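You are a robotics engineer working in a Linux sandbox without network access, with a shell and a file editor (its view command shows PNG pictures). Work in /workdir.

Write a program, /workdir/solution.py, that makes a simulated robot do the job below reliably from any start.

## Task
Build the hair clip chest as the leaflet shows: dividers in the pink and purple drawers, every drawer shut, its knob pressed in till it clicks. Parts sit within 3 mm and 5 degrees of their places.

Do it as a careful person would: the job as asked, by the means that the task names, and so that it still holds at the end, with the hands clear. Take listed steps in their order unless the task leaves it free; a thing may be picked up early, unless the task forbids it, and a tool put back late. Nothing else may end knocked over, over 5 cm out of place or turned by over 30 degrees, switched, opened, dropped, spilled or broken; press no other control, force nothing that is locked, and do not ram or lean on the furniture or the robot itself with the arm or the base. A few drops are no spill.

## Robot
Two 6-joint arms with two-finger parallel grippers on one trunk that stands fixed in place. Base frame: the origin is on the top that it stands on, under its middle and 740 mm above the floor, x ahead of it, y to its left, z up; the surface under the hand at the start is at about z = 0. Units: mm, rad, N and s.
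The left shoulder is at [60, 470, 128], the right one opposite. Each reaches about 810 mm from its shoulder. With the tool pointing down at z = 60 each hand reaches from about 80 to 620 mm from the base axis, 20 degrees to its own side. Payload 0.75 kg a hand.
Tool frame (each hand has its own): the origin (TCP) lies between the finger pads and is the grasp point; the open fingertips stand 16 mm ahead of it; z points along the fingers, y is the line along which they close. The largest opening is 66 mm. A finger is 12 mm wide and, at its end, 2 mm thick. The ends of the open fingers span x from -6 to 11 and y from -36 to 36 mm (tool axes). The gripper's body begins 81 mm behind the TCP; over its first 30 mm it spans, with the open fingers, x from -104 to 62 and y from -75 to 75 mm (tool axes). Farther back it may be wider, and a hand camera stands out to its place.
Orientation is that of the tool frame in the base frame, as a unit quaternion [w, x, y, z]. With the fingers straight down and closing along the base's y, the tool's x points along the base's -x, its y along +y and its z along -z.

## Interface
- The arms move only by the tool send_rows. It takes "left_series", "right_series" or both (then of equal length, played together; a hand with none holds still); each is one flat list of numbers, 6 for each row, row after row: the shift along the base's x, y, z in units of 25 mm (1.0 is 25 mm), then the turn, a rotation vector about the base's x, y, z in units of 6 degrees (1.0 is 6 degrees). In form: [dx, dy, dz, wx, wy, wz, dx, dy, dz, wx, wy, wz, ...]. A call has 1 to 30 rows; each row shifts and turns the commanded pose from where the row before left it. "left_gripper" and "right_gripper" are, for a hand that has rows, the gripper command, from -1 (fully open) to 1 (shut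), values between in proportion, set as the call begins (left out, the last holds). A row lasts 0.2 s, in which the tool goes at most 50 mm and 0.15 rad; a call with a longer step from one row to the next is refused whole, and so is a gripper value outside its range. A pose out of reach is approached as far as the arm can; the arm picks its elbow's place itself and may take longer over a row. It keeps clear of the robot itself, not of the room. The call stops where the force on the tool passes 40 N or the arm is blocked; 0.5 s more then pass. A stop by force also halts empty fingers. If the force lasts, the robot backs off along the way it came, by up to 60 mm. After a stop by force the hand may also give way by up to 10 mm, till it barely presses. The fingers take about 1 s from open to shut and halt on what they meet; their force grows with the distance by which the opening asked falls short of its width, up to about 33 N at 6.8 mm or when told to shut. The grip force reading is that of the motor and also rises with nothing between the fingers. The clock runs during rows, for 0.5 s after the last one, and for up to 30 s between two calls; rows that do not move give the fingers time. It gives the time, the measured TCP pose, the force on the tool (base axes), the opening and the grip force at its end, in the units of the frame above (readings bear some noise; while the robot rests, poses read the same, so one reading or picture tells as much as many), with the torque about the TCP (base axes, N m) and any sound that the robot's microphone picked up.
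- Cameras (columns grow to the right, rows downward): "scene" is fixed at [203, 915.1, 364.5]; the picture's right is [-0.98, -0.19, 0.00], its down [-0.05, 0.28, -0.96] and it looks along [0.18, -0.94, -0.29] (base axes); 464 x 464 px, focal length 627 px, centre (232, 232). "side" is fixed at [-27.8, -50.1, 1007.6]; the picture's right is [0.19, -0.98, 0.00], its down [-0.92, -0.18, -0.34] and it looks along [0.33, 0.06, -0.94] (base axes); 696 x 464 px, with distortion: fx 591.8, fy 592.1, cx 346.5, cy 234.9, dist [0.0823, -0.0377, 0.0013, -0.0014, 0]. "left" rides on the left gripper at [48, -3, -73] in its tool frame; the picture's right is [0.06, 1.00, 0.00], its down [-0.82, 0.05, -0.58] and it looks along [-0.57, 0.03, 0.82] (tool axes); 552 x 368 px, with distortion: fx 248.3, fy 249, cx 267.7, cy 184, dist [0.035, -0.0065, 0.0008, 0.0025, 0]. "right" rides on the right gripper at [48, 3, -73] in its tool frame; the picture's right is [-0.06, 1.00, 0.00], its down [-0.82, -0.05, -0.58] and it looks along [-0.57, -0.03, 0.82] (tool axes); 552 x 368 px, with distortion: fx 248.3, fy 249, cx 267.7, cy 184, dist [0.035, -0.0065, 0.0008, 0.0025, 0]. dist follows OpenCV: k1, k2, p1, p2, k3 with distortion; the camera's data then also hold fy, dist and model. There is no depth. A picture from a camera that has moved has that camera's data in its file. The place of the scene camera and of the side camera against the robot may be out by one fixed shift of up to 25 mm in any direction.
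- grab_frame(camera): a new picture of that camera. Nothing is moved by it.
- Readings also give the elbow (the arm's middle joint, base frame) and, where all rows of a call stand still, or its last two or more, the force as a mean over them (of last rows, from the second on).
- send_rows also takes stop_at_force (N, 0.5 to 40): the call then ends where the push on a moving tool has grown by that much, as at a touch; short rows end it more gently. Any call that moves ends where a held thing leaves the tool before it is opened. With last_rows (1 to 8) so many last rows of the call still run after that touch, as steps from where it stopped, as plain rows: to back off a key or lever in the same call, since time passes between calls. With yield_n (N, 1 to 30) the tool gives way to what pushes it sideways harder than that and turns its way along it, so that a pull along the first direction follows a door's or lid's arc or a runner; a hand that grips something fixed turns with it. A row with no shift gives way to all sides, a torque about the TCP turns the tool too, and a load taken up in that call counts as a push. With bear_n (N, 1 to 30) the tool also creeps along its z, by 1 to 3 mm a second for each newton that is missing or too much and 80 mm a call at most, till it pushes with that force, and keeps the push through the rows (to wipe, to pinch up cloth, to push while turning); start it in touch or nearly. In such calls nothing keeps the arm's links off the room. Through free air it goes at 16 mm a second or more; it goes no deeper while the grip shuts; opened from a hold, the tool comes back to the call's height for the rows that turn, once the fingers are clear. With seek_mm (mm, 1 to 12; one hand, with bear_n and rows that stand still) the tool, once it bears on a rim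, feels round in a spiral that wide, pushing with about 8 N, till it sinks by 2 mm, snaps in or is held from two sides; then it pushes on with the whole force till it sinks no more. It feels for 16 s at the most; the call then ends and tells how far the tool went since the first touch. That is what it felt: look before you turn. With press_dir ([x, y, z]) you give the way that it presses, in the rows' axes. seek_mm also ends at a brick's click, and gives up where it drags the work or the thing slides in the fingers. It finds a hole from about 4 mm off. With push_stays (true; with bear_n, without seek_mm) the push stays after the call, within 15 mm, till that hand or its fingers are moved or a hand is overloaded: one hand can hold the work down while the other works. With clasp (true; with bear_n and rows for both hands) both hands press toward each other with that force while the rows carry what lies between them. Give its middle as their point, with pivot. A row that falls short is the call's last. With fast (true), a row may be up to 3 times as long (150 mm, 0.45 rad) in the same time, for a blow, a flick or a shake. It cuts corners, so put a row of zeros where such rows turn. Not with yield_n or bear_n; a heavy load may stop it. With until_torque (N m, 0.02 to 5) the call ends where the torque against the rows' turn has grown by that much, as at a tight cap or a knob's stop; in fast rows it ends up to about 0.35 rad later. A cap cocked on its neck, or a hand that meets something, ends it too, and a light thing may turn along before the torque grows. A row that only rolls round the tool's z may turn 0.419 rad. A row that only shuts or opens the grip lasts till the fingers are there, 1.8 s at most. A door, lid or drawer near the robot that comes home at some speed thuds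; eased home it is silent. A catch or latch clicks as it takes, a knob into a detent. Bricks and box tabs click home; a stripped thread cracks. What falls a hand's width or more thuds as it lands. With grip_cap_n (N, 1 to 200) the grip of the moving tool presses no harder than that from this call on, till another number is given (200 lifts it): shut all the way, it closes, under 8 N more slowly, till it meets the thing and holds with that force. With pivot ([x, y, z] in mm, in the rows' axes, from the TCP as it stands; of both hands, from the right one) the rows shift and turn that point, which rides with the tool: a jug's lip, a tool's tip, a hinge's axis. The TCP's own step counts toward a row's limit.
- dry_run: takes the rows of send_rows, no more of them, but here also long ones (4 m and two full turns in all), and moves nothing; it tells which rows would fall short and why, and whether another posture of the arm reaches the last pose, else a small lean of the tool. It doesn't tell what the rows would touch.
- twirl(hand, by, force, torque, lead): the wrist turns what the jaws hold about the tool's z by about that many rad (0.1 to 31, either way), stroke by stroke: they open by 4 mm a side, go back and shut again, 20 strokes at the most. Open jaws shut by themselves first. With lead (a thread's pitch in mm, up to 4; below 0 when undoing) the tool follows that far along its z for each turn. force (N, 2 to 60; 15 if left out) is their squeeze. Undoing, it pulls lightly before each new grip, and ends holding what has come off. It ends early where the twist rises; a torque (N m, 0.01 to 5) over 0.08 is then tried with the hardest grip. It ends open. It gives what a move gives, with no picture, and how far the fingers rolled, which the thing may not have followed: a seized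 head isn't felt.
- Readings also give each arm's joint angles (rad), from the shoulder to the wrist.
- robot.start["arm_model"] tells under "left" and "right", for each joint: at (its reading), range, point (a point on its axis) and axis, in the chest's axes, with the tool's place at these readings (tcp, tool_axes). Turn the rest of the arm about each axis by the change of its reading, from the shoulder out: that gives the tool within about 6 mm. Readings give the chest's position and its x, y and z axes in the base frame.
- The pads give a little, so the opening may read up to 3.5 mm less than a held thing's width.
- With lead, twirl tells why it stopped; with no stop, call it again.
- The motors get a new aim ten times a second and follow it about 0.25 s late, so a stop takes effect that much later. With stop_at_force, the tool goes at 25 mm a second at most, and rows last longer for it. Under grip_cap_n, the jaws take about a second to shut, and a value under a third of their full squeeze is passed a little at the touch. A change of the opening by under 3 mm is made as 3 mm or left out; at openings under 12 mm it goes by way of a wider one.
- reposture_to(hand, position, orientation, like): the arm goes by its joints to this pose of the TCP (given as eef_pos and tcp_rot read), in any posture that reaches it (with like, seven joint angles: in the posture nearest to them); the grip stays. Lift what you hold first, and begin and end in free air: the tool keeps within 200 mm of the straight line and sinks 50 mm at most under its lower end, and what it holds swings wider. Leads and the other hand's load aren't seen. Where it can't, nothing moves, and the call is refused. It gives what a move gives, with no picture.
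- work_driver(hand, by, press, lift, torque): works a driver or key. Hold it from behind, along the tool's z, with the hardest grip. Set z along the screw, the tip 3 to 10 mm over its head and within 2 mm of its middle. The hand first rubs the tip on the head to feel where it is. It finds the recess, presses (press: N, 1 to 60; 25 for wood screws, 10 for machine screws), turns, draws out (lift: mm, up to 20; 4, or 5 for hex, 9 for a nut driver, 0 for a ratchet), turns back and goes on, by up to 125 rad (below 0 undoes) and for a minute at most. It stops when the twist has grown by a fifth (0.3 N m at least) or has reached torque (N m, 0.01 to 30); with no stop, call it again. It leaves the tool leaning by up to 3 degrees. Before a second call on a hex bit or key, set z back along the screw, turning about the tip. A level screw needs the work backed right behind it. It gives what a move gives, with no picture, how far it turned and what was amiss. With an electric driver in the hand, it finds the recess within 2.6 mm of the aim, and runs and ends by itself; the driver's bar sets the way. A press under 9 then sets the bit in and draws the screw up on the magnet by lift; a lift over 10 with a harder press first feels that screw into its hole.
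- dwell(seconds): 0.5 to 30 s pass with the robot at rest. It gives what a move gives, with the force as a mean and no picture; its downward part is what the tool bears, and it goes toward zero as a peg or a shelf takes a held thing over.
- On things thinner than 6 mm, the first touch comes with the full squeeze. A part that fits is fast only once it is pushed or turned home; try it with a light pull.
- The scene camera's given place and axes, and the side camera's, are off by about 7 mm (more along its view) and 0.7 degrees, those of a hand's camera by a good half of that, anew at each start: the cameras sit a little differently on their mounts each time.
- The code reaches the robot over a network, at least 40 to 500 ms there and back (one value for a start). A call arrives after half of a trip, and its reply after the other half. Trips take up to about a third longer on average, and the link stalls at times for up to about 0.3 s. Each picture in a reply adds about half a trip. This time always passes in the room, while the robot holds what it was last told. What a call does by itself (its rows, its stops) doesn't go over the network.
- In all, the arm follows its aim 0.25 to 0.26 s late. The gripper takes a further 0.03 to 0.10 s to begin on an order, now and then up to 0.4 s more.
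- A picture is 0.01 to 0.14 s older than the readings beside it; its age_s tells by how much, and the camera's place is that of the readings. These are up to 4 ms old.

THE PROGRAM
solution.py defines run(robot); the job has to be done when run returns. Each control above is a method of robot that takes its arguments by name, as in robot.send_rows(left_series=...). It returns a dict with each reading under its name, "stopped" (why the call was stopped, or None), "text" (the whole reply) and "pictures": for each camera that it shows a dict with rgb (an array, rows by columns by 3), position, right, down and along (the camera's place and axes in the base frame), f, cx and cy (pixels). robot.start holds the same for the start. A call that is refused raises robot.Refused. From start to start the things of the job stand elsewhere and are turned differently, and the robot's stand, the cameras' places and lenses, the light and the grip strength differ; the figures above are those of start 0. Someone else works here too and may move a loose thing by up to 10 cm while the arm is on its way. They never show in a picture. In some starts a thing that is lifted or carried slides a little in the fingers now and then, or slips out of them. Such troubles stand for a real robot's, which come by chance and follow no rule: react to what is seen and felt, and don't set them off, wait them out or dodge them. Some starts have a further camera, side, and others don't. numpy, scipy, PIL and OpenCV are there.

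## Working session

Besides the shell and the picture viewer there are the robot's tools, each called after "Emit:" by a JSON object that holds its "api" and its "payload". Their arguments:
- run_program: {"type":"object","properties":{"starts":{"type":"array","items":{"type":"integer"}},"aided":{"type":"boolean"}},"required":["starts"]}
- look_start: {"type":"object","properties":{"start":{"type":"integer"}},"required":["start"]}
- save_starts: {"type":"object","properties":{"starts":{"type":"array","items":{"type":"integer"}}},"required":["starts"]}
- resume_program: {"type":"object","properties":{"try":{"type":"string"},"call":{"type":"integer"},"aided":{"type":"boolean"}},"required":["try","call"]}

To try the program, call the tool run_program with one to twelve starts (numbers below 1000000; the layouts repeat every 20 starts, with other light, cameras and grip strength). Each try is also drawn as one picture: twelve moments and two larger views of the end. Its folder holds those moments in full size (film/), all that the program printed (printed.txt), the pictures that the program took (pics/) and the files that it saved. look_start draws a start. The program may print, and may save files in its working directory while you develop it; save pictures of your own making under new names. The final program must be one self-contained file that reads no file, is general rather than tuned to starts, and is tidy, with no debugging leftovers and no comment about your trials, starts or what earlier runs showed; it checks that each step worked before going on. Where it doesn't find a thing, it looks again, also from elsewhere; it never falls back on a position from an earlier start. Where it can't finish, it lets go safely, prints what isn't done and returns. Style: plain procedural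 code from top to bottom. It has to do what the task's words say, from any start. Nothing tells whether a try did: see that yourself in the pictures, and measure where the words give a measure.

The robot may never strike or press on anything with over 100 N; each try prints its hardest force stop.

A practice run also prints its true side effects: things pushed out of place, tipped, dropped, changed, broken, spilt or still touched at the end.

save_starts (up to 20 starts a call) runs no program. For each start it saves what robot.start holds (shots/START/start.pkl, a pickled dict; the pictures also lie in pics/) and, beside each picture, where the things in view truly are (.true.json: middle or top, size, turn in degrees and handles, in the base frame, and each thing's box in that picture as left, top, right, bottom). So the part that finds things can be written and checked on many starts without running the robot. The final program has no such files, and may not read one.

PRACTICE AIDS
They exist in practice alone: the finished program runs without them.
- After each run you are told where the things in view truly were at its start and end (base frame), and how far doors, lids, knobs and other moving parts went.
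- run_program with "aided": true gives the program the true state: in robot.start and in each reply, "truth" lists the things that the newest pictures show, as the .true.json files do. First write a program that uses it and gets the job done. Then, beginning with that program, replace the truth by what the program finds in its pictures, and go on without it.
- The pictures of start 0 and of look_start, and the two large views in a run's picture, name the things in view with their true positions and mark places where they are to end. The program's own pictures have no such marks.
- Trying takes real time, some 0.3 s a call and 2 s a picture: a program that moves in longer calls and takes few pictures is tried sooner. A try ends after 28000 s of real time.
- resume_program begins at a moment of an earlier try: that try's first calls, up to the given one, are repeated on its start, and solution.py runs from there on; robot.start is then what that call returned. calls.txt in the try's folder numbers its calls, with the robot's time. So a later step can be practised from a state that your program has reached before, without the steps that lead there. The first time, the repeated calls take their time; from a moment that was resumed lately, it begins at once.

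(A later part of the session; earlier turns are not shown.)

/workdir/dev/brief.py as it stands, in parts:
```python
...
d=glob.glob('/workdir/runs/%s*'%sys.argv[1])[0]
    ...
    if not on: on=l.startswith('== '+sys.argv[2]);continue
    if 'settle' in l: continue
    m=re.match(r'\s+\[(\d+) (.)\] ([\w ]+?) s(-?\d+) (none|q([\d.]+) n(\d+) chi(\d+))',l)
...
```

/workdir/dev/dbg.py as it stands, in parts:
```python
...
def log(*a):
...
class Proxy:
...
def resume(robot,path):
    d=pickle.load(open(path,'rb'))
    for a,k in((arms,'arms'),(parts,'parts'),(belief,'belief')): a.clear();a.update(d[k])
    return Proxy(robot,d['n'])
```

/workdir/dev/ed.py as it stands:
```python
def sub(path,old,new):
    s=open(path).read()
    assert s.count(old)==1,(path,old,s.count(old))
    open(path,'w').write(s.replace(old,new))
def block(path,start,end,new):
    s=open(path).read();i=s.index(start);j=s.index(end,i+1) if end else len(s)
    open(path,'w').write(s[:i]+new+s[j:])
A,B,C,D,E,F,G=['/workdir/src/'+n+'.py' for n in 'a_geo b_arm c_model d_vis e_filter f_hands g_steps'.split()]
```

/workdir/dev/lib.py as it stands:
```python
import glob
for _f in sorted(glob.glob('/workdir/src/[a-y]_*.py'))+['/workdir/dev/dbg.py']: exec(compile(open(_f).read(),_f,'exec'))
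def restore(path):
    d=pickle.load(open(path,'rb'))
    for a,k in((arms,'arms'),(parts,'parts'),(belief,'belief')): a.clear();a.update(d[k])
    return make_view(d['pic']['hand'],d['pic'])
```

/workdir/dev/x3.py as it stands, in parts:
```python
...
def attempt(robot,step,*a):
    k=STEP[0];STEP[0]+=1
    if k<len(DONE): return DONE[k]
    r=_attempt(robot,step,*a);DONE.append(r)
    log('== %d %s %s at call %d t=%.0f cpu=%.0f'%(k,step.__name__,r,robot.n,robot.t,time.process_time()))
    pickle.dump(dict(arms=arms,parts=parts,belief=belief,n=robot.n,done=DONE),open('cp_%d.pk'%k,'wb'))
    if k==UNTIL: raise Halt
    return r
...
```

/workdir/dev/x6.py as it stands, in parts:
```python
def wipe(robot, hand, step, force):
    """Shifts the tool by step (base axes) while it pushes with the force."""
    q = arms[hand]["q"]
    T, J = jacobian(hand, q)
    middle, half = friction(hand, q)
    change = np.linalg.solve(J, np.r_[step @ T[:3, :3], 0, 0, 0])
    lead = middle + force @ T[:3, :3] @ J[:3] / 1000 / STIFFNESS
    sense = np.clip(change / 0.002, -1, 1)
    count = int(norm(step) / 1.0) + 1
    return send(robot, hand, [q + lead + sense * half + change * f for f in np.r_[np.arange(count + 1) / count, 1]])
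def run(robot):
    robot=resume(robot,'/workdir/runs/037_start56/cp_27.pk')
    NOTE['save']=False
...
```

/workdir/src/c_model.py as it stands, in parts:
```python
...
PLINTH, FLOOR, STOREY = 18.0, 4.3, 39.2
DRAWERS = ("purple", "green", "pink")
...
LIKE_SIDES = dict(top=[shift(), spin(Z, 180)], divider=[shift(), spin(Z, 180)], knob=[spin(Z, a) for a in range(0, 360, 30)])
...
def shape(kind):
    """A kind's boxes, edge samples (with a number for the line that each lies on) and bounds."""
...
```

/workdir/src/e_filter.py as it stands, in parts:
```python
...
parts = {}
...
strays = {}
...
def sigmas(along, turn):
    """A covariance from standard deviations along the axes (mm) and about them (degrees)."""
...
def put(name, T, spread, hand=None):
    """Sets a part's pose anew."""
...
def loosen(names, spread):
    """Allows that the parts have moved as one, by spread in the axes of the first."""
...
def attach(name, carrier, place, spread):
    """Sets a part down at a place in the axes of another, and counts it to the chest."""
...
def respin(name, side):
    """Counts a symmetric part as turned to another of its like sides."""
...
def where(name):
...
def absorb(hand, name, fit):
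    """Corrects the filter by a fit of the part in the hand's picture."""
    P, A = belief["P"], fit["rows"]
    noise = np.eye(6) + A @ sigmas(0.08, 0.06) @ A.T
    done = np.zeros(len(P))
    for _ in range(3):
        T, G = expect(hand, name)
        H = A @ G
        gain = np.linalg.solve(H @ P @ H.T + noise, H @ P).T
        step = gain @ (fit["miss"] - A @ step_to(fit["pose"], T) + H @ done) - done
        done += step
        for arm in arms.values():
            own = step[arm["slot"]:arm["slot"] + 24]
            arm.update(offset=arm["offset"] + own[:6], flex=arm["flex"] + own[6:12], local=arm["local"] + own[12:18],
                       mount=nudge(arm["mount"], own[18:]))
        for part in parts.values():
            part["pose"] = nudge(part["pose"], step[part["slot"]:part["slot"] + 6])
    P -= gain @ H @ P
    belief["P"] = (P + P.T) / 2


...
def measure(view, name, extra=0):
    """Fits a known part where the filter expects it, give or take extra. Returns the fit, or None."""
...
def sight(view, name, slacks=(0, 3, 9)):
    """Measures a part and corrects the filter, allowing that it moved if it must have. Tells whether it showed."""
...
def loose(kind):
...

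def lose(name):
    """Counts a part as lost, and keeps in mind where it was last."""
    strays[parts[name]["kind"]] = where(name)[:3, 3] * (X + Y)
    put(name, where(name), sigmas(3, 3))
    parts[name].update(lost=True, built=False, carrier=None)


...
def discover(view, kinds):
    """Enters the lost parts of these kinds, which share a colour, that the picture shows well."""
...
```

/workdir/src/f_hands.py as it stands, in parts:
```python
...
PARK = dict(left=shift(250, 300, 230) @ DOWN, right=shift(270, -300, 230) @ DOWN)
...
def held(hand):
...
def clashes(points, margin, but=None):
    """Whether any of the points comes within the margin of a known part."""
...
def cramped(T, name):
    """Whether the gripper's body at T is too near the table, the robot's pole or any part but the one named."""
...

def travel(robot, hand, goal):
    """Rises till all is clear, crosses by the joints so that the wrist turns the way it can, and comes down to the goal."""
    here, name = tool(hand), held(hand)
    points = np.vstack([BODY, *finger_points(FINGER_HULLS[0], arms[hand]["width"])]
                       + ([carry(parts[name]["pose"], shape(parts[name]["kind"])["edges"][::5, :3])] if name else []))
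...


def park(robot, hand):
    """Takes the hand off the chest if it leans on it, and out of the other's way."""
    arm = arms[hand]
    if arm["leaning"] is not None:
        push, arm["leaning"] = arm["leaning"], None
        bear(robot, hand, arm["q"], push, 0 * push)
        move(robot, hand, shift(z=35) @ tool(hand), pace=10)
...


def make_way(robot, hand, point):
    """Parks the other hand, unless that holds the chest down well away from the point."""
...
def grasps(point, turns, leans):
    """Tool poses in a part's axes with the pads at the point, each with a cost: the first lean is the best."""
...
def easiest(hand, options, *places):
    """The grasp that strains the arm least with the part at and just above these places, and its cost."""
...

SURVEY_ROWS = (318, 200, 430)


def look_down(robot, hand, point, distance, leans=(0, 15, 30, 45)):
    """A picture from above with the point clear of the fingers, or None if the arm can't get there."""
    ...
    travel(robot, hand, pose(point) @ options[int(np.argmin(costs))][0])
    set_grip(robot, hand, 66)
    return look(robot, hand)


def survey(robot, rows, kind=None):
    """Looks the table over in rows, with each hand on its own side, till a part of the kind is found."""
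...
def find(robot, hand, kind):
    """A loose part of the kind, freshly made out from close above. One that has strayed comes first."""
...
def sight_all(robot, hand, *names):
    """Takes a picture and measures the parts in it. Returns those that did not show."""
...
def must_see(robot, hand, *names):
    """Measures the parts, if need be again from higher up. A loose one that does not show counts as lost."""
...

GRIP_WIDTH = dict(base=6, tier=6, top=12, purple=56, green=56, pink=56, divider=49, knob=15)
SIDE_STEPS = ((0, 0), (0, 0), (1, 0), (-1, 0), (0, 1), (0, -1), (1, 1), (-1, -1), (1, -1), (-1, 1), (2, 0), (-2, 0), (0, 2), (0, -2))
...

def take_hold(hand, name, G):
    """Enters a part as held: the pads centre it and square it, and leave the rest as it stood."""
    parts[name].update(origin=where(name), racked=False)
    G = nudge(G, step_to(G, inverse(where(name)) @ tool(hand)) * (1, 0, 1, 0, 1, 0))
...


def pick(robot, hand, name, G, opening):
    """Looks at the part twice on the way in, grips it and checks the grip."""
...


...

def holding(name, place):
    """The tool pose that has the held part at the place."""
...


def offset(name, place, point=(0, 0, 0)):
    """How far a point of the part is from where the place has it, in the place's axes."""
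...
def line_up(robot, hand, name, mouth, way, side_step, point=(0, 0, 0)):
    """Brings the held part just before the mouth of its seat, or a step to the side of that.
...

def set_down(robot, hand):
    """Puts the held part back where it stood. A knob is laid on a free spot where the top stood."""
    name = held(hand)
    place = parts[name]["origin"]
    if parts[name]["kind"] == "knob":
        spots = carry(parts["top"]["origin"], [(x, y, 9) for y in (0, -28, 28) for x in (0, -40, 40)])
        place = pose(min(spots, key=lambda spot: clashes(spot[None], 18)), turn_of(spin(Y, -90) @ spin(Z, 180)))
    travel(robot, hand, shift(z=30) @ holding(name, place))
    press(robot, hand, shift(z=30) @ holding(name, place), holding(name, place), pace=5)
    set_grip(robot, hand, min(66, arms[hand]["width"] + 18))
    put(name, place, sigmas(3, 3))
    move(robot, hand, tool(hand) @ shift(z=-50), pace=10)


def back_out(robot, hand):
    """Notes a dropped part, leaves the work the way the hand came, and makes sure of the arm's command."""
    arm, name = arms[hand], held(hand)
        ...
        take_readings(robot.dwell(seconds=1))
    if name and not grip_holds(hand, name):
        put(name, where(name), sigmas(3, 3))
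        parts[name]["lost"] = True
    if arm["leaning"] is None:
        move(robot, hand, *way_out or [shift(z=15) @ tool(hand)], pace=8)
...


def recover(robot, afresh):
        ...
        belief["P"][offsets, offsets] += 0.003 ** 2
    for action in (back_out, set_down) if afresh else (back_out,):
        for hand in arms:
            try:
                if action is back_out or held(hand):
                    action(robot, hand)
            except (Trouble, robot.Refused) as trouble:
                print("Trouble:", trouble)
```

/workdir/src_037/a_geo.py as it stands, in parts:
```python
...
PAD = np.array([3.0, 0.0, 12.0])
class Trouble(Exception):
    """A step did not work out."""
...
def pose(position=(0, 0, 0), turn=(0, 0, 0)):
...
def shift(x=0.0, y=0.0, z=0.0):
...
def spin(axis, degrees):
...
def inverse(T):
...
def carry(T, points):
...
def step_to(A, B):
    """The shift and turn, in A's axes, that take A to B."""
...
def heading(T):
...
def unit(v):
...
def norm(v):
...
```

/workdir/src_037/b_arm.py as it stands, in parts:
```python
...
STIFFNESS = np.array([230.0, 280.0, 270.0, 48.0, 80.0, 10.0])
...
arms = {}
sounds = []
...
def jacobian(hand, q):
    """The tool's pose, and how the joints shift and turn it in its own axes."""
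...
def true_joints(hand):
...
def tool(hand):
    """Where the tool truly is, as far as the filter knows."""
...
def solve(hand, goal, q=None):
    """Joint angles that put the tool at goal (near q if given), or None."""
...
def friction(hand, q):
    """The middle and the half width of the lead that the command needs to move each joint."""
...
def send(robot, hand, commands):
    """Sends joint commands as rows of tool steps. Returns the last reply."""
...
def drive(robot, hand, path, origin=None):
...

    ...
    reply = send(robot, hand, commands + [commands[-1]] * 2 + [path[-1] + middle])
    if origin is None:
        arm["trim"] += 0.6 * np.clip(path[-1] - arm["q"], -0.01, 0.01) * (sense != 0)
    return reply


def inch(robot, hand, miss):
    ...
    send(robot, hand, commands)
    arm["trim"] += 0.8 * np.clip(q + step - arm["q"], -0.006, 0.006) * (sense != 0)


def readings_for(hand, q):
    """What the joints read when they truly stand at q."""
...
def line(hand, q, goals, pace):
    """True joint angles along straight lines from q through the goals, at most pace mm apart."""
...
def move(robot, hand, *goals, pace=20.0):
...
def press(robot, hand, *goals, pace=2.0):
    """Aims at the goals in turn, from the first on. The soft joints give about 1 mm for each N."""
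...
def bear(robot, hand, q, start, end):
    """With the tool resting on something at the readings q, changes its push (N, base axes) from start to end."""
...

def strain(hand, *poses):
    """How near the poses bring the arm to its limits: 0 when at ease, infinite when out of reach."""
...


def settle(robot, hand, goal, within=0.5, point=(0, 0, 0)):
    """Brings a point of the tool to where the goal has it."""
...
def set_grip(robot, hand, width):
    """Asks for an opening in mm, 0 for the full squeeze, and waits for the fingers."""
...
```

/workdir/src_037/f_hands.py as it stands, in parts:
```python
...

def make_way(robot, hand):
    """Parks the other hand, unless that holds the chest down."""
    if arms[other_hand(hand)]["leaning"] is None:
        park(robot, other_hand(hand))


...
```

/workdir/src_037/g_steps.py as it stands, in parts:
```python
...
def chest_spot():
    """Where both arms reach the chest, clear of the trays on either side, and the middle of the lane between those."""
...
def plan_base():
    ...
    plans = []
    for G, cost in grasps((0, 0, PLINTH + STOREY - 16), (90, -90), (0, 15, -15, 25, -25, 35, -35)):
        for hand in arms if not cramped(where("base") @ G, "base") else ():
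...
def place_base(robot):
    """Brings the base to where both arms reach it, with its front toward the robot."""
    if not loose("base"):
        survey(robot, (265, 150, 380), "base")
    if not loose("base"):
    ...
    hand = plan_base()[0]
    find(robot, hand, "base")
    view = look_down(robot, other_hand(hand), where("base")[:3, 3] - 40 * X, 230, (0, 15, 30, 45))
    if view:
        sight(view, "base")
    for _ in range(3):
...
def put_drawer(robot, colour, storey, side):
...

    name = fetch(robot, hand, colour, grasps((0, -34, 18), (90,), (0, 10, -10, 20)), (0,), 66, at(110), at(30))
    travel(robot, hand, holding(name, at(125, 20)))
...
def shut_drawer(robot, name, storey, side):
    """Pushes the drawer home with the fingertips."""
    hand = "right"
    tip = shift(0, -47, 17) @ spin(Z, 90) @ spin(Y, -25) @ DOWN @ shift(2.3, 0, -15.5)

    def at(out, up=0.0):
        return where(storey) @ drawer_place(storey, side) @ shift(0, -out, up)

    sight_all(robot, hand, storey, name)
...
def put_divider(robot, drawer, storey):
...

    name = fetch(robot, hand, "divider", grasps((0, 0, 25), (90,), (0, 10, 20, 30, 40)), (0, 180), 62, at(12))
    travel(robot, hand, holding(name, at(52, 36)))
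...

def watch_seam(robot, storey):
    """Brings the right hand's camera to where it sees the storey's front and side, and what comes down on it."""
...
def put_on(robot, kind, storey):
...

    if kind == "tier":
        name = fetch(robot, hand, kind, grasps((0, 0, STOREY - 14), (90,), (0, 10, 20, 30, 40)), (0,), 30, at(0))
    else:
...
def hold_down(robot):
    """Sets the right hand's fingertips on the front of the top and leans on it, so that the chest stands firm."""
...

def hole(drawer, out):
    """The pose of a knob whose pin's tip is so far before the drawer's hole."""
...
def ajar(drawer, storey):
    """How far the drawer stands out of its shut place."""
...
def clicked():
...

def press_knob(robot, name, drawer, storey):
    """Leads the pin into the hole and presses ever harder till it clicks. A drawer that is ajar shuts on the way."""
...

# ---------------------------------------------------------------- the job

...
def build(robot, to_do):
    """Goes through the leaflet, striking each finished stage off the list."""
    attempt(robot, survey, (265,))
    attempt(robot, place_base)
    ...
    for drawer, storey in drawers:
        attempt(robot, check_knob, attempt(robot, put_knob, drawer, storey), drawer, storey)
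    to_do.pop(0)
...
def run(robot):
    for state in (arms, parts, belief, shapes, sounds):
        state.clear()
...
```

```bash
cd /workdir && python3 - <<'E'
exec(open('dev/ed.py').read())
sub(F,'SURVEY_ROWS = (318, 200, 430)\n\n\n','SURVEY_ROWS = (318, 200, 430)\n\n\n')
block(F,'GRIP_WIDTH = dict(','def take_hold(','''# Per kind: grasps, the width between the pads, and the opening on the way in.
GRIPS = dict(base=(grasps((0, 0, PLINTH + STOREY - 16), (90, -90), (0, 15, -15, 25, -25, 35, -35)), 6, 34),
             tier=(grasps((0, 0, STOREY - 14), (90,), (0, 10, 20, 30, 40)), 6, 30),
             top=(grasps((0, 0, 30), (180,), (-20, -30, -40)), 12, 30),
             divider=(grasps((0, 0, 25), (90,), (0, 10, 20, 30, 40)), 49, 62),
             knob=(grasps((0, 0, 16), (0,), (45, 52)), 15, 25),
             **dict.fromkeys(DRAWERS, (grasps((0, -34, 18), (90,), (0, 10, -10, 20)), 56, 66)))
# The like for shifting a part that lies too awkwardly for those.
SPARE_GRIPS = dict(knob=(grasps((0, 0, 16), (0,), (90, 70, 110, 52, 128)), 15, 25),
                   **dict.fromkeys(DRAWERS, (grasps((0, -44, 27), (0, 180), (0, 20, -20, 35, -35)), 6, 26)))
SIDE_STEPS = ((0, 0), (0, 0), (1, 0), (-1, 0), (0, 1), (0, -1), (1, 1), (-1, -1), (1, -1), (-1, 1), (2, 0), (-2, 0), (0, 2), (0, -2))


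def grip_holds(hand):
    return -3.8 < arms[hand]["width"] - arms[hand]["gripped"] < 1.5


def choose_grasp(hands, name, options, *places):
    """The hand and the grasp that take a part to the places most easily, if need be by another of its like sides."""
    choices = [(np.inf, None, None, shift())]
    for side in LIKE_SIDES.get(parts[name]["kind"], [shift()]):
        T = where(name) @ side
        roomy = [(G, cost) for G, cost in options if not cramped(T @ G, name)]
        for hand in hands if roomy else ():
            G, cost = easiest(hand, roomy, T, *places)
            choices.append((cost, hand, G, side))
    _, hand, G, side = min(choices, key=lambda choice: choice[0])
    respin(name, side)
    return hand, G


''')
block(F,'def pick(robot','def holding(','''def pick(robot, hand, name, G, width, opening):
    """Looks at the part twice on the way in, grips it and checks the grip."""
    make_way(robot, hand, where(name)[:3, 3])
    travel(robot, hand, where(name) @ G @ shift(z=-65))
    set_grip(robot, hand, 66)
    must_see(robot, hand, name)
    set_grip(robot, hand, opening)
    move(robot, hand, where(name) @ G @ shift(z=-26), pace=12)
    must_see(robot, hand, name)
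    goal = where(name) @ G
    arms[hand].update(way_out=[goal @ shift(z=-40)], gripped=width)
    move(robot, hand, goal @ shift(z=-20), goal, pace=7)
    settle(robot, hand, goal, 0.9, PAD)
    log('  pick miss', name, step_to(tool(hand), goal) * [1, 1, 1, 57, 57, 57])
    set_grip(robot, hand, 0)
    if not grip_holds(hand):
        set_grip(robot, hand, opening)
        raise Trouble("the grip on " + name + " failed")
    take_hold(hand, name, G)
    arms[hand]["way_out"] = []


def spare_place(kind):
    """A free place before the chest where a drawer can stand or a knob can lie."""
    rest = shift(z=7.5) @ spin(Y, -90) @ spin(Z, 180) if kind == "knob" else shift()
    places = [where("base") @ shift(x, -150) @ rest for x in (0, -50, 50)]
    return min(places, key=lambda place: clashes(place[None, :3, 3], 25))


def shift_aside(robot, name):
    """Takes a part any way that it can be reached, and puts it down in the open."""
    kind = parts[name]["kind"]
    options, width, opening = SPARE_GRIPS.get(kind, ([], 0, 0))
    hand, G = choose_grasp(arms, name, options, spare_place(kind))
    if hand is None:
        raise Trouble(name + " is out of reach")
    pick(robot, hand, name, G, width, opening)
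    move(robot, hand, shift(z=25) @ tool(hand), pace=6)
    set_down(robot, hand)


def fetch(robot, hand, kind, *places):
    """Finds a part of the kind that is to go to the places, picks it up and lifts it clear, unless the hand holds one."""
    options, width, opening = GRIPS[kind]
    for other in arms:
        if held(other) and (other != hand or arms[other]["gripped"] != width):
            set_down(robot, other)
    for _ in range(3):
        if held(hand):
            return held(hand)
        name = find(robot, hand, kind)
        G = choose_grasp([hand], name, options, *places)[1]
        if G is None:
            shift_aside(robot, name)
        else:
            pick(robot, hand, name, G, width, opening)
            move(robot, hand, shift(z=25) @ tool(hand), pace=6)
    if not held(hand):
        raise Trouble("no " + kind + " part can be taken")
    return held(hand)


''')
block(F,'def set_down(','def back_out(','''def set_down(robot, hand):
    """Puts the held part down: a drawer or a knob in the open, any other where it stood."""
    name, kind = held(hand), parts[held(hand)]["kind"]
    place = spare_place(kind) if kind in SPARE_GRIPS else parts[name]["origin"]
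    goal = place @ parts[name]["grasp"]
    goal[2, 3] += max(0.0, place[2, 3] - (goal @ parts[name]["pose"])[2, 3])
    make_way(robot, hand, place[:3, 3])
    travel(robot, hand, shift(z=30) @ goal)
    press(robot, hand, shift(z=30) @ goal, goal, pace=5)
    set_grip(robot, hand, min(66, arms[hand]["width"] + 18))
    put(name, place, sigmas(3, 3))
    strays[kind] = place[:3, 3] * (X + Y)
    move(robot, hand, tool(hand) @ shift(z=-50), pace=10)


''')
sub(F,'''    strays[kind] = place[:3, 3] * (X + Y)
    move(robot, hand, tool(hand) @ shift(z=-50), pace=10)''','''    lose(name)
    move(robot, hand, tool(hand) @ shift(z=-50), pace=10)''')
sub(F,'parts[name].update(origin=where(name), racked=False)','parts[name].update(origin=where(name), grasp=G, racked=False)')
sub(F,'''    if name and not grip_holds(hand, name):
        put(name, where(name), sigmas(3, 3))
        parts[name]["lost"] = True
''','''    if name and not grip_holds(hand):
        lose(name)
''')
block(F,'    for action in (back_out, set_down)',None,'''    for action in (back_out, set_down) if afresh else (back_out,):
        for hand in arms:
            try:
                if action is back_out or (held(hand) and parts[held(hand)]["kind"] != "divider"):
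                    action(robot, hand)
            except (Trouble, robot.Refused) as trouble:
                print("Trouble:", trouble)
''')
# ---- steps
sub(G,'for G, cost in grasps((0, 0, PLINTH + STOREY - 16), (90, -90), (0, 15, -15, 25, -25, 35, -35)):','for G, cost in GRIPS["base"][0]:')
sub(G,'''    make_way(robot, hand)
    pick(robot, hand, "base", G, 34)''','''    pick(robot, hand, "base", G, *GRIPS["base"][1:])''')
sub(G,'''    set_grip(robot, hand, 66)
    must_see(robot, hand, "base")


def place_base''','''    find(robot, hand, "base")


def place_base''')
block(G,'''    if not loose("base"):
        survey(robot, (265, 150, 380), "base")''','''    for _ in range(3):
        spot = chest_spot()[0]''','''    find(robot, "left", "base")
    view = look_down(robot, "right", where("base")[:3, 3], 230)
    if view:
        sight(view, "base")
''')
sub(G,'fetch(robot, hand, colour, grasps((0, -34, 18), (90,), (0, 10, -10, 20)), (0,), 66, at(110), at(30))','fetch(robot, hand, colour, at(110), at(30))')
sub(G,'fetch(robot, hand, "divider", grasps((0, 0, 25), (90,), (0, 10, 20, 30, 40)), (0, 180), 62, at(12))','fetch(robot, hand, "divider", at(12))')
block(G,'''    if kind == "tier":
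        name = fetch''','    watch_seam(robot, storey)','    name = fetch(robot, hand, kind, at(0))\n')
sub(G,'''    make_way(robot, hand)
    set_grip(robot, hand, 66)
    travel(robot, hand, at(45))''','''    park(robot, "left")
    set_grip(robot, hand, 66)
    travel(robot, hand, at(45))''')
sub(G,'attempt(robot, survey, (265,))','attempt(robot, survey, SURVEY_ROWS[:1])')
sub(G,'for state in (arms, parts, belief, shapes, sounds):','for state in (arms, parts, belief, strays, shapes, sounds):')
block(G,'def press_knob(','# ---------------------------------------------------------------- the job','''def pin_depth(name, drawer):
    return -offset(name, hole(drawer, 0))[2]


def lead_pin(robot, name, drawer, storey):
    """Sets the pin on the hole and wipes it about till it sinks in. A drawer that is ajar shuts on the way."""
    hand = "left"
    for _ in range(3):
        sight_all(robot, hand, storey, drawer, name)
        along, out = line_up(robot, hand, name, hole(drawer, 0), -Z, (0, 0)), ajar(drawer, storey)
        press(robot, hand, tool(hand), along(out + 1.5))
        loosen([drawer], sigmas(np.array([0, 0.5 + out / 4, 0]), 0))
        parts[drawer]["pose"] = where(drawer) @ shift(y=out)
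        mouth, step = hole(drawer, 0), np.zeros(3)
        inward = -mouth[:3, 2]
        bear(robot, hand, arms[hand]["q"], 0 * inward, 5 * inward)
        for target in WIPES:
            log('  wipe', offset(name, mouth), target)
            if pin_depth(name, drawer) > 1.2 and not clicked():
                wipe(robot, hand, -unit(step), 8 * inward)
                log('  sunk', offset(name, mouth))
            if pin_depth(name, drawer) > 2.2 or clicked():
                return
            step = mouth[:3, :2] @ (target - offset(name, mouth)[:2])
            wipe(robot, hand, step, 5 * inward + 2 * unit(step))
        bear(robot, hand, arms[hand]["q"], 5 * inward, 0 * inward)
        press(robot, hand, tool(hand), along(out - 4.5), pace=3)
    raise Trouble(name + " does not find its hole")


def press_home(robot, inward, first, last):
    """Presses ever harder along a line, from the first force to the last, till the knob clicks."""
    hand, start, force = "left", tool("left"), first
    q = arms[hand]["q"]
    while force < last and not clicked():
        gone = (tool(hand)[:3, 3] - start[:3, 3]) @ inward
        log('  push', force, gone)
        q = readings_for(hand, line(hand, true_joints(hand), [pose(inward * np.clip(gone + 1, 0, 3)) @ start], 50)[-1])
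        bear(robot, hand, q, force * inward, (force + 4) * inward)
        force += 4
    log('  pushed', force, clicked())
    bear(robot, hand, q, force * inward, inward)


def beside(drawer, storey):
    """The shift that takes something before the drawer out to the chest's left."""
    return pose(where(storey)[:3, 0] * -(135 + offset(drawer, where(storey))[0]))


def insert_knob(robot, drawer, storey):
    """Brings a knob before the drawer from the side, presses it in and lets go."""
    hand = "left"
    name = fetch(robot, hand, "knob", hole(drawer, 0))
    hold_down(robot)
    before = holding(name, hole(drawer, 18))
    travel(robot, hand, beside(drawer, storey) @ before)
    arms[hand]["way_out"] = [before, beside(drawer, storey) @ before]
    move(robot, hand, before)
    if drawer in sight_all(robot, hand, storey, drawer, name):
        raise Trouble(drawer + " is not where it was")
    move(robot, hand, holding(name, hole(drawer, 5)), pace=6)
    sounds.clear()
    lead_pin(robot, name, drawer, storey)
    try:
        press_home(robot, -hole(drawer, 0)[:3, 2], 4, 20)
    finally:
        attach(name, drawer, inverse(where(drawer)) @ hole(drawer, -4.9), sigmas(np.array([0.5, 0.5, 1.5]), 1))
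        set_grip(robot, hand, 30)
        back = tool(hand) @ shift(z=-28)
        arms[hand]["way_out"] = [back, beside(drawer, storey) @ back]
    return name


def put_knob(robot, drawer, storey):
    """Fits the drawer's knob, and presses it with the fingertips if it has not clicked or the drawer has crept out."""
    hand = "left"
    name = next((name for name, part in parts.items() if part["kind"] == "knob" and part["carrier"] == drawer), None)
    if not held(hand):
        hold_down(robot)
    if name:
        back = where(name) @ parts[name]["grasp"] @ shift(z=-28)
        set_grip(robot, hand, 30)
        travel(robot, hand, beside(drawer, storey) @ back)
        arms[hand]["way_out"] = [back, beside(drawer, storey) @ back]
    else:
        name = insert_knob(robot, drawer, storey)
    back, aside = arms[hand]["way_out"]
    move(robot, hand, back, pace=10)
    loosen([drawer, name], sigmas(np.array([0, 1.5, 0]), 0))
    if name in sight_all(robot, hand, storey, name) and not clicked():
        lose(name)
        raise Trouble(name + " has fallen out")
    out = ajar(drawer, storey)
    log('  end', offset(name, where(storey)), out)
    if out > 1.5 or not clicked():
        tip, inward = where(name) @ parts[name]["grasp"], -hole(drawer, 0)[:3, 2]
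        tip[:3, 3] = carry(where(name), (0, 0, 20.2)) - tip[:3, :3] @ (6, 0, 15.5)
        near = pose(-5 * inward) @ tip
        set_grip(robot, hand, 0)
        move(robot, hand, near, pace=8)
        press(robot, hand, near, pose((out + 3) * inward) @ tip, pace=4)
        press_home(robot, inward, 4, 28)
        press(robot, hand, tool(hand), near, back, pace=4)
    if not clicked():
        raise Trouble(name + " does not click")
    move(robot, hand, aside)
    arms[hand]["way_out"] = []


''')
sub(G,'''    hand = "right"

    def at(z):
        return where("top") @ shift(0, -24''','''    hand = "right"
    if arms[hand]["leaning"] is not None:
        return

    def at(z):
        return where("top") @ shift(0, -24''')
sub(G,'attempt(robot, check_knob, attempt(robot, put_knob, drawer, storey), drawer, storey)','attempt(robot, put_knob, drawer, storey)')
sub(G,'def hole(drawer, out):','''# Where the pin's tip is wiped to, about the hole as it is seen. Along x, the line of sight, that is least certain.
WIPES = ((0, 0), (-4, 0), (0, 0), (4, 0), (4, 2), (0, 2), (-4, 2), (-4, -2), (0, -2), (4, -2), (0, 0), (0, 0))


def hole(drawer, out):''')
sub(B,'def strain(hand','''def wipe(robot, hand, step, force):
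    """Shifts the tool by a small step while it pushes with the force (both in base axes)."""
    q = arms[hand]["q"]
    T, J = jacobian(hand, q)
    middle, half = friction(hand, q)
    change = np.linalg.solve(J, np.r_[step @ T[:3, :3], 0, 0, 0])
    lead = force @ T[:3, :3] @ J[:3] / 1000 / STIFFNESS
    lead += middle + np.clip(half * change / 0.002 + lead / 2 * (norm(step) < 1.1), -half, half)
    send(robot, hand, [q + lead + change * f for f in np.r_[np.linspace(0, 1, int(norm(step)) + 2), 1]])


def strain(hand''')
sub(B,'''    if origin is None:
        arm["trim"]''','''    if origin is None:
        log('    fr d', hand, *np.r_[path[-1], sense, (path[-1] - arm["q"]) * 1000, arm["trim"] * 1000].round(2))
        arm["trim"]''')
sub(B,'''    arm["trim"] += 0.8''','''    log('    fr i', hand, *np.r_[q, sense, (q + step - arm["q"]) * 1000, arm["trim"] * 1000].round(2))
    arm["trim"] += 0.8''')
s=open('dev/brief.py').read().replace("if 'settle' in l: continue","if 'settle' in l or '  fr ' in l: continue");open('dev/brief.py','w').write(s)
for f in('dev/x3.py','dev/dbg.py'):
    s=open(f).read().replace("belief=belief,n=robot.n","belief=belief,strays=strays,n=robot.n");open(f,'w').write(s)
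s=open('dev/dbg.py').read().replace("    return Proxy(robot,d['n'])","""    strays.update(d.get('strays',{}))
    for p in parts.values(): p.setdefault('carrier',None)
    if parts['base']['built']: shape('base')['edges']=shape('base')['edges'][shape('base')['edges'][:,2]>PLINTH+.1]
    return Proxy(robot,d['n'])""");open('dev/dbg.py','w').write(s)
E
grep -n "grip_holds\|make_way\|GRIP_WIDTH\|265" src/*.py; python3 -m pyflakes <(cat src/*.py) 2>&1 | grep -v "'log'\|'note'" | head
```

```text
src/f_hands.py:69:def make_way(robot, hand, point):
src/f_hands.py:100:    make_way(robot, hand, point)
src/f_hands.py:187:def grip_holds(hand):
src/f_hands.py:215:    make_way(robot, hand, where(name)[:3, 3])
src/f_hands.py:228:    if not grip_holds(hand):
src/f_hands.py:327:    make_way(robot, hand, place[:3, 3])
src/f_hands.py:342:    if name and not grip_holds(hand):
python3.13: No module named pyflakes
```

```bash
cd /workdir && python3 - <<'E'
exec(open('dev/ed.py').read())
sub(B,' + lead / 2 * (norm(step) < 1.1), -half, half)',' + lead / 2, -half, half)')
block(G,'''    try:
        press_home(robot, -hole''','''    return name


def put_knob''','''    press_home(robot, -hole(drawer, 0)[:3, 2], 20)
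    if not clicked():
        sight_all(robot, hand, storey, drawer, name)
        log('  unclicked', pin_depth(name, drawer))
        if pin_depth(name, drawer) < 1.8:
            raise Trouble(name + " is not in its hole")
    attach(name, drawer, inverse(where(drawer)) @ hole(drawer, -4.9), sigmas(np.array([0.5, 0.5, 1.5]), 1))
    back = tool(hand) @ shift(z=-28)
    arms[hand]["way_out"] = [back, beside(drawer, storey) @ back]
    set_grip(robot, hand, 30)
''')
sub(G,'''def press_home(robot, inward, first, last):
    """Presses ever harder along a line, from the first force to the last, till the knob clicks."""
    hand, start, force = "left", tool("left"), first''','''def press_home(robot, inward, most):
    """Presses ever harder along a line, with so many N at most, till the knob clicks."""
    hand, start, force = "left", tool("left"), 4''')
sub(G,'while force < last and','while force < most and')
sub(G,'press_home(robot, inward, 4, 28)','press_home(robot, inward, 28)')
block(F,'def park(robot, hand):','def make_way(','''def park(robot, hand):
    if norm(tool(hand)[:3, 3] - PARK[hand][:3, 3]) > 40:
        travel(robot, hand, PARK[hand])


''')
sub(F,'def travel(robot, hand, goal):','''def stop_leaning(robot, hand):
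    """Takes the hand off the chest if it holds that down."""
    arm = arms[hand]
    if arm["leaning"] is not None:
        push, arm["leaning"] = arm["leaning"], None
        bear(robot, hand, arm["q"], push, 0 * push)
        move(robot, hand, shift(z=35) @ tool(hand), pace=10)


def travel(robot, hand, goal):''')
sub(F,'''    here, name = tool(hand), held(hand)
''','''    stop_leaning(robot, hand)
    here, name = tool(hand), held(hand)
''')
E
cat > dev/k12.py <<'E'
exec(open('/workdir/dev/lib.py').read())
import re
log=note=lambda *a:None
for run in sys.argv[1:]:
  out=''
  for l in open('/workdir/runs/%s/out.txt'%run):
    if l.startswith('== 1 '): break
    m=re.match(r'\s+\[(\d+) .\] base s(-1|0) q([\d.]+)',l)
    if m and (m[2]=='-1' or 0):
        v=restore('/workdir/runs/%s/%04d.pkl'%(run,int(m[1])));parts['base']['lost']=True;t=time.time()
        discover(v,['base']);b=where('base')
        f=None if parts['base']['lost'] else measure(v,'base')
        out+=' | %s %s'%(m[1],'LOST' if not f else '%d %d %d q%.2f(%s)'%(b[0,3],b[1,3],heading(b),f['quality'],m[3]))
  print(run[-2:],out,'%.1fs'%(time.time()-t))
E
export OMP_NUM_THREADS=1; (python3 dev/k12.py 037_start{40,48,49,50,51} > v/k1.txt & python3 dev/k12.py 037_start{53,56,57,44,47} > v/k2.txt; wait); cat v/k1.txt v/k2.txt
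```

```text
40  | 10 409 22 10 q0.82(0.82) | 19 413 26 11 q0.94(0.94) 1.6s
48  | 10 425 44 -5 q0.85(0.69) | 22 418 42 -6 q0.90(0.90) | 26 418 42 -6 q0.93(0.93) | 30 418 42 -6 q0.92(0.68) | 32 418 42 -6 q0.93(0.73) 1.3s
49  | 6 437 377 -92 q0.81(0.78) | 10 369 18 34 q0.82(0.81) | 20 376 25 35 q0.84(0.84) 1.5s
50  | 8 424 307 -88 q0.69(0.64) | 8 424 307 -88 q0.69(0.67) | 13 391 -74 -167 q0.92(0.91) | 19 396 -76 -168 q0.92(0.92) 1.0s
51  | 10 336 26 -96 q0.86(0.86) | 20 340 30 -95 q0.85(0.85) 1.2s
53  | 10 373 15 147 q0.87(0.87) | 20 374 17 148 q0.86(0.86) 1.3s
56  | 10 416 52 -2 q0.78(0.78) | 20 415 53 -2 q0.92(0.92) 1.7s
57  | 13 406 -80 -100 q0.75(0.75) | 19 409 -81 -100 q0.76(0.77) | 41 342 -81 -102 q0.80(0.80) | 43 342 -81 -102 q0.87(0.86) 1.3s
44  | 10 397 30 -166 q0.88(0.88) | 20 403 36 -165 q0.89(0.89) 1.1s
47  | 10 379 27 -166 q0.89(0.88) | 20 379 28 -166 q0.90(0.90) 1.3s
```

```bash
cd /workdir && wc -l src/* && cat dev/mk.sh && cat dev/x3.py && cat dev/dbg.py && cat dev/dry.sh && cat dev/dry.py
```

```text
   83 src/a_geo.py
  280 src/b_arm.py
  100 src/c_model.py
  285 src/d_vis.py
  365 src/e_filter.py
  364 src/f_hands.py
  465 src/g_steps.py
 1942 total
#!/bin/bash
cd /workdir; cat src/[a-y]_*.py dev/dbg.py dev/$1.py > solution.py; python3 -m py_compile solution.py
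RESUME=('029_start10',27)
UNTIL=None
class Halt(BaseException): pass
_attempt,_run,_take=attempt,run,take_command
DONE=[];STEP=[0]
def attempt(robot,step,*a):
    k=STEP[0];STEP[0]+=1
    if k<len(DONE): return DONE[k]
    r=_attempt(robot,step,*a);DONE.append(r)
    log('== %d %s %s at call %d t=%.0f cpu=%.0f'%(k,step.__name__,r,robot.n,robot.t,time.process_time()))
    pickle.dump(dict(arms=arms,parts=parts,belief=belief,strays=strays,n=robot.n,done=DONE),open('cp_%d.pk'%k,'wb'))
    if k==UNTIL: raise Halt
    return r
def run(robot):
    try:
        if robot.start['t']>1:
            path='/workdir/runs/%s/cp_%d.pk'%RESUME
            robot=resume(robot,path);DONE.extend(pickle.load(open(path,'rb'))['done'])
            try: build(robot,list(range(9)))
            except (Trouble,robot.Refused) as e: print('Not done',e)
            attempt(robot,clear_hands)
        else: _run(Proxy(robot))
    except Halt: pass
import pickle,time,sys
np.set_printoptions(precision=2,suppress=True,linewidth=200)
def bright(a):
    a=a.astype(float); return np.clip(255*(a/np.percentile(a,99.5))**0.8,0,255).astype(np.uint8)
def draw(view,fits,k=1.5,mask=True):
    im=cv2.resize(bright(view['rgb'][:,:,::-1]),None,fx=k,fy=k,interpolation=cv2.INTER_CUBIC)
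    if mask:
        for c in cv2.findContours((~view['free']).astype(np.uint8),cv2.RETR_LIST,cv2.CHAIN_APPROX_SIMPLE)[0]: cv2.polylines(im,[(c*k).astype(np.int32)],True,(255,255,0))
    for f in fits:
        if not f: continue
        for u,m in zip(f['pixels'],f['matched']): cv2.circle(im,tuple(np.round(((u+.5)*k-.5)*8).astype(int)),8,(0,255,0) if m>.4 else (0,0,255),-1,cv2.LINE_AA,3)
        cv2.putText(im,'%s %.2f'%(f['kind'][:3],f['quality']),tuple((f['pixels'].mean(0)*k-(30,0)).astype(int)),0,.45,(255,0,0),1,cv2.LINE_AA)
    return im
def sheet(ims,cols=2,path='/workdir/v/a.jpg'):
    ims=list(ims)+[ims[0]*0]*(-len(ims)%cols);cv2.imwrite(path,np.vstack([np.hstack(ims[i:i+cols]) for i in range(0,len(ims),cols)]))
def kind_of(n):
    for k in('base','tier','top','divider','purple','green','pink','knob'):
        if k in n: return k
def truth_pose(t): return shift(t['centre'][0],t['centre'][1],t['foot_top_z'][0])@spin(Z,t['yaw'])
def reset(s):
    arms.clear();parts.clear();belief.clear();set_up_arms(s);set_up_filter(s)

LOGF=[]
def log(*a):
    if not LOGF: LOGF.append(open('out.txt','w'))
    print(*a,file=LOGF[0],flush=True)
def snap(view,fits,name):
    cv2.imwrite(name+'.jpg',draw(view,fits))
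def keep(view,name):
    pickle.dump(dict(pic={k:view[k] for k in('rgb','f','fy','cx','cy','dist','hand')},arms=arms,parts=parts,belief=belief),open(name+'.pkl','wb'))
def see_all(robot,h,name,kinds=('base','tier','purple','green','pink')):
    v=look(robot,h);F=[];msg=''
    share=lambda n:in_view(v,carry(expect(h,n)[0],shape(parts[n]['kind'])['edges'][:,:3])).mean()
    for n in sorted(parts,key=lambda n:-share(n)):
        T=expect(h,n)[0]
        if share(n)<.35 or T[2,3]>380 or parts[n]['kind'] not in kinds: continue
        f=measure(v,n);F.append(f)
        if f:
            msg+=' %s %.2f (%.1f)'%(n,f['quality'],norm(carry(f['pose'],(0,0,20))-carry(T,(0,0,20))))
            if f['quality']>.6: absorb(h,n,f)
    log(name,h,msg);snap(v,F,name);keep(v,name);return v
def from_truth(s):
    c={}
    for t in sorted(s['truth'],key=lambda t:(round(t['centre'][0]/60),t['centre'][1])):
        k=kind_of(t['name']);c[k]=c.get(k,0)+1
        put(k+('' if k in('base','top') else str(c[k])),truth_pose(t),sigmas(np.array([7,7,.5]),np.array([.2,.2,2])),k)
NOTE=dict(view=None,fits={},n=0,save=True)
def note(view,name,slack,fit):
    if view is not NOTE['view']:
        NOTE.update(view=view,fits={},n=getattr(NOTE.get('robot'),'n',NOTE['n']+1))
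        if NOTE['save']: keep(view,'%04d'%NOTE['n'])
    NOTE['fits'][name]=fit
    h=view['hand']
    log('    [%d %s] %s s%g'%(NOTE['n'],h[0],name,slack),'none' if not fit else 'q%.2f n%d chi%.0f'%(fit['quality'],fit['support'],surprise(h,name,fit)),step_to(expect(h,name)[0],fit['pose'])*[1,1,1,57,57,57] if fit else '')
    if NOTE['save']: cv2.imwrite('%04d.jpg'%NOTE['n'],draw(view,NOTE['fits'].values()))
class Proxy:
    def __init__(s,r,n=0): s.r=r;s.n=n;s.start=r.start;s.Refused=r.Refused;NOTE['robot']=s;s.last=r.start;s.t=0
    def __getattr__(s,k):
        def f(**a):
            s.n+=1;x=getattr(s.r,k)(**a);s.last=x;s.t=x.get('t',s.t)
            if x.get('truth'): s.truth=x['truth']
            if x['stopped']: log('  STOP',s.n,x['stopped'])
            for l in x['text'].split('\n'):
                if l and k!='grab_frame' and not l.startswith(('t:','left_','right_','chest ','left joints allow','right joints allow','stops so far','stopped in')): log('  TEXT',s.n,l)
            return x
        return f
def checkpoint(robot,tag):
    log('== %s at call %d t=%.0f cpu=%.0f'%(tag,robot.n,robot.t,time.process_time()))
    pickle.dump(dict(arms=arms,parts=parts,belief=belief,strays=strays,n=robot.n),open('cp_%s.pk'%tag,'wb'))
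def resume(robot,path):
    d=pickle.load(open(path,'rb'))
    for a,k in((arms,'arms'),(parts,'parts'),(belief,'belief')): a.clear();a.update(d[k])
    strays.update(d.get('strays',{}))
    for p in parts.values(): p.setdefault('carrier',None)
    if parts['base']['built']: shape('base')['edges']=shape('base')['edges'][shape('base')['edges'][:,2]>PLINTH+.1]
    return Proxy(robot,d['n'])
cd /workdir; export OMP_NUM_THREADS=1 OPENBLAS_NUM_THREADS=1
(python3 dev/dry.py "range(10)" "$1" > v/d1.txt &  python3 dev/dry.py "range(10,20)" "$1" > v/d2.txt; wait); cat v/d1.txt v/d2.txt | cut -c1-230
exec(open('/workdir/dev/lib.py').read())
import json,traceback,collections
log=lambda *a:None
TRUE=[];WORST={};STEP=['']
def load(n):
    s=pickle.load(open('/workdir/shots/%d/start.pkl'%n,'rb'));T={}
    for f in glob.glob('/workdir/shots/%d/pics/*.true.json'%n):
        for t in json.load(open(f))['things']:
            k=kind_of(t['name']) if 'tray' not in t['name'] and 'rack' not in t['name'] and 'leaflet' not in t['name'] else None
            if 'knob' in t['name'] and k: k='knob'
            if k: T[(k,tuple(t['centre']))]=t
    out=[]
    for (k,c),t in T.items():
        P=shift(c[0],c[1],t['foot_top_z'][0])@spin(Z,t['yaw'])
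        if k=='knob' and t['foot_top_z'][1]-t['foot_top_z'][0]<17: P=shift(c[0],c[1],0)@spin(Z,t['yaw'])@shift(10,0,0)@RESTS['knob'][1]
        out.append((k,P))
    ks=[P for k,P in out if k=='knob'];top=[P for k,P in out if k=='top'][0]
    out=[o for o in out if o[0]!='knob']+[('knob',shift(top[0,3]-179+dx,top[1,3]+2+dy,6)) for dx in(0,40) for dy in(-40,0,40)]
    return s,out
def worst(key,v):
    if v<WORST.get(key,(1e9,))[0]: WORST[key]=(round(float(v),2),STEP[0])
def drive(robot,hand,path,origin=None):
    arm=arms[hand];L=arm['limits'];other='left' if hand=='right' else 'right'
    ob=carry(tool(other),np.r_[BODY,[[0,0,0]]])
    for q in path:
        worst('limit',min((q-L[:,0]).min(),(L[:,1]-q).min()));worst('elbow',q[2])
        T,ax,pl=chain(hand,q);p=carry(T,BODY);low=p[p[:,2]<120]
        if len(low): worst('pole',np.linalg.norm(low[:,:2],axis=1).min())
        worst('wall',pl[2][1]+505)
        tt=chain(hand,q+joint_error(hand,q))[0];p=carry(tt,BODY)
        worst('hands',np.linalg.norm(p[:,None]-ob,axis=2).min());worst('table',p[:,2].min())
    arm['q']=path[-1];arm['command']=chain(hand,path[-1])[0]
settle=lambda robot,hand,goal,*a:move(robot,hand,goal)
def bear(robot,hand,q,a,b):
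    if hand=='left' and norm(b)>10: sounds.append('snap')
    return collections.defaultdict(int)
def set_grip(robot,hand,w): arms[hand]['width']=w
gap_under=lambda *a:0
ajar=lambda *a:0
clicked=lambda:True
grip_holds=lambda *a:True
take_command=lambda *a:None
look=lambda robot,hand:dict(hand=hand)
sight=lambda *a:True
share_in_view=lambda v,n:0
def take_stock(v): discover(v,list(COUNTS))
def discover(v,kinds):
    for k,P in TRUE:
        if k not in kinds: continue
        used=[p for p in parts.values() if p['kind']==k and not p['lost'] and norm(p.get('origin',p['pose'])[:3,3]-P[:3,3])<5]
        free=[n for n in parts if parts[n]['kind']==k and parts[n]['lost']]
        if not used and free: put(free[0],P,sigmas(1,1));parts[free[0]]['racked']=False
PLANS=[];_sb=slide_base
def slide_base(r,h,G,sh): PLANS.append((h[0],sh));_sb(r,h,G,sh)
def attempt(robot,step,*a):
    STEP[0]='%s%s'%(step.__name__,list(a));return step(robot,*a)
def dry(n,seed):
    s,TRUE[:]=load(n);WORST.clear();PLANS.clear()
    for st in(arms,parts,belief,shapes): st.clear()
    set_up_arms(s);set_up_filter(s);rng=np.random.default_rng(seed)
    for a in arms.values(): a['offset']=rng.normal(0,.025,6)
    rack=[P for k,P in TRUE if k=='knob']
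    res='ok'
    try: build(None,list(range(9)));clear_hands(None)
    except Trouble as e: res='FAIL %s %s @%s'%(STEP[0],e,[f.name+':%d'%f.lineno for f in traceback.extract_tb(e.__traceback__)][-4:-1])
    b=where('base');print(n,seed,res,'(%d %d %d)'%(b[0,3],b[1,3],heading(b)),PLANS,{k:v for k,v in WORST.items() if v[0]<dict(limit=.05,elbow=.3,pole=66,wall=5,hands=30,table=12)[k]},flush=True)
if __name__=='__main__':
    for n in eval(sys.argv[1]):
        for seed in eval(sys.argv[2]): dry(n,seed*20+n)
```

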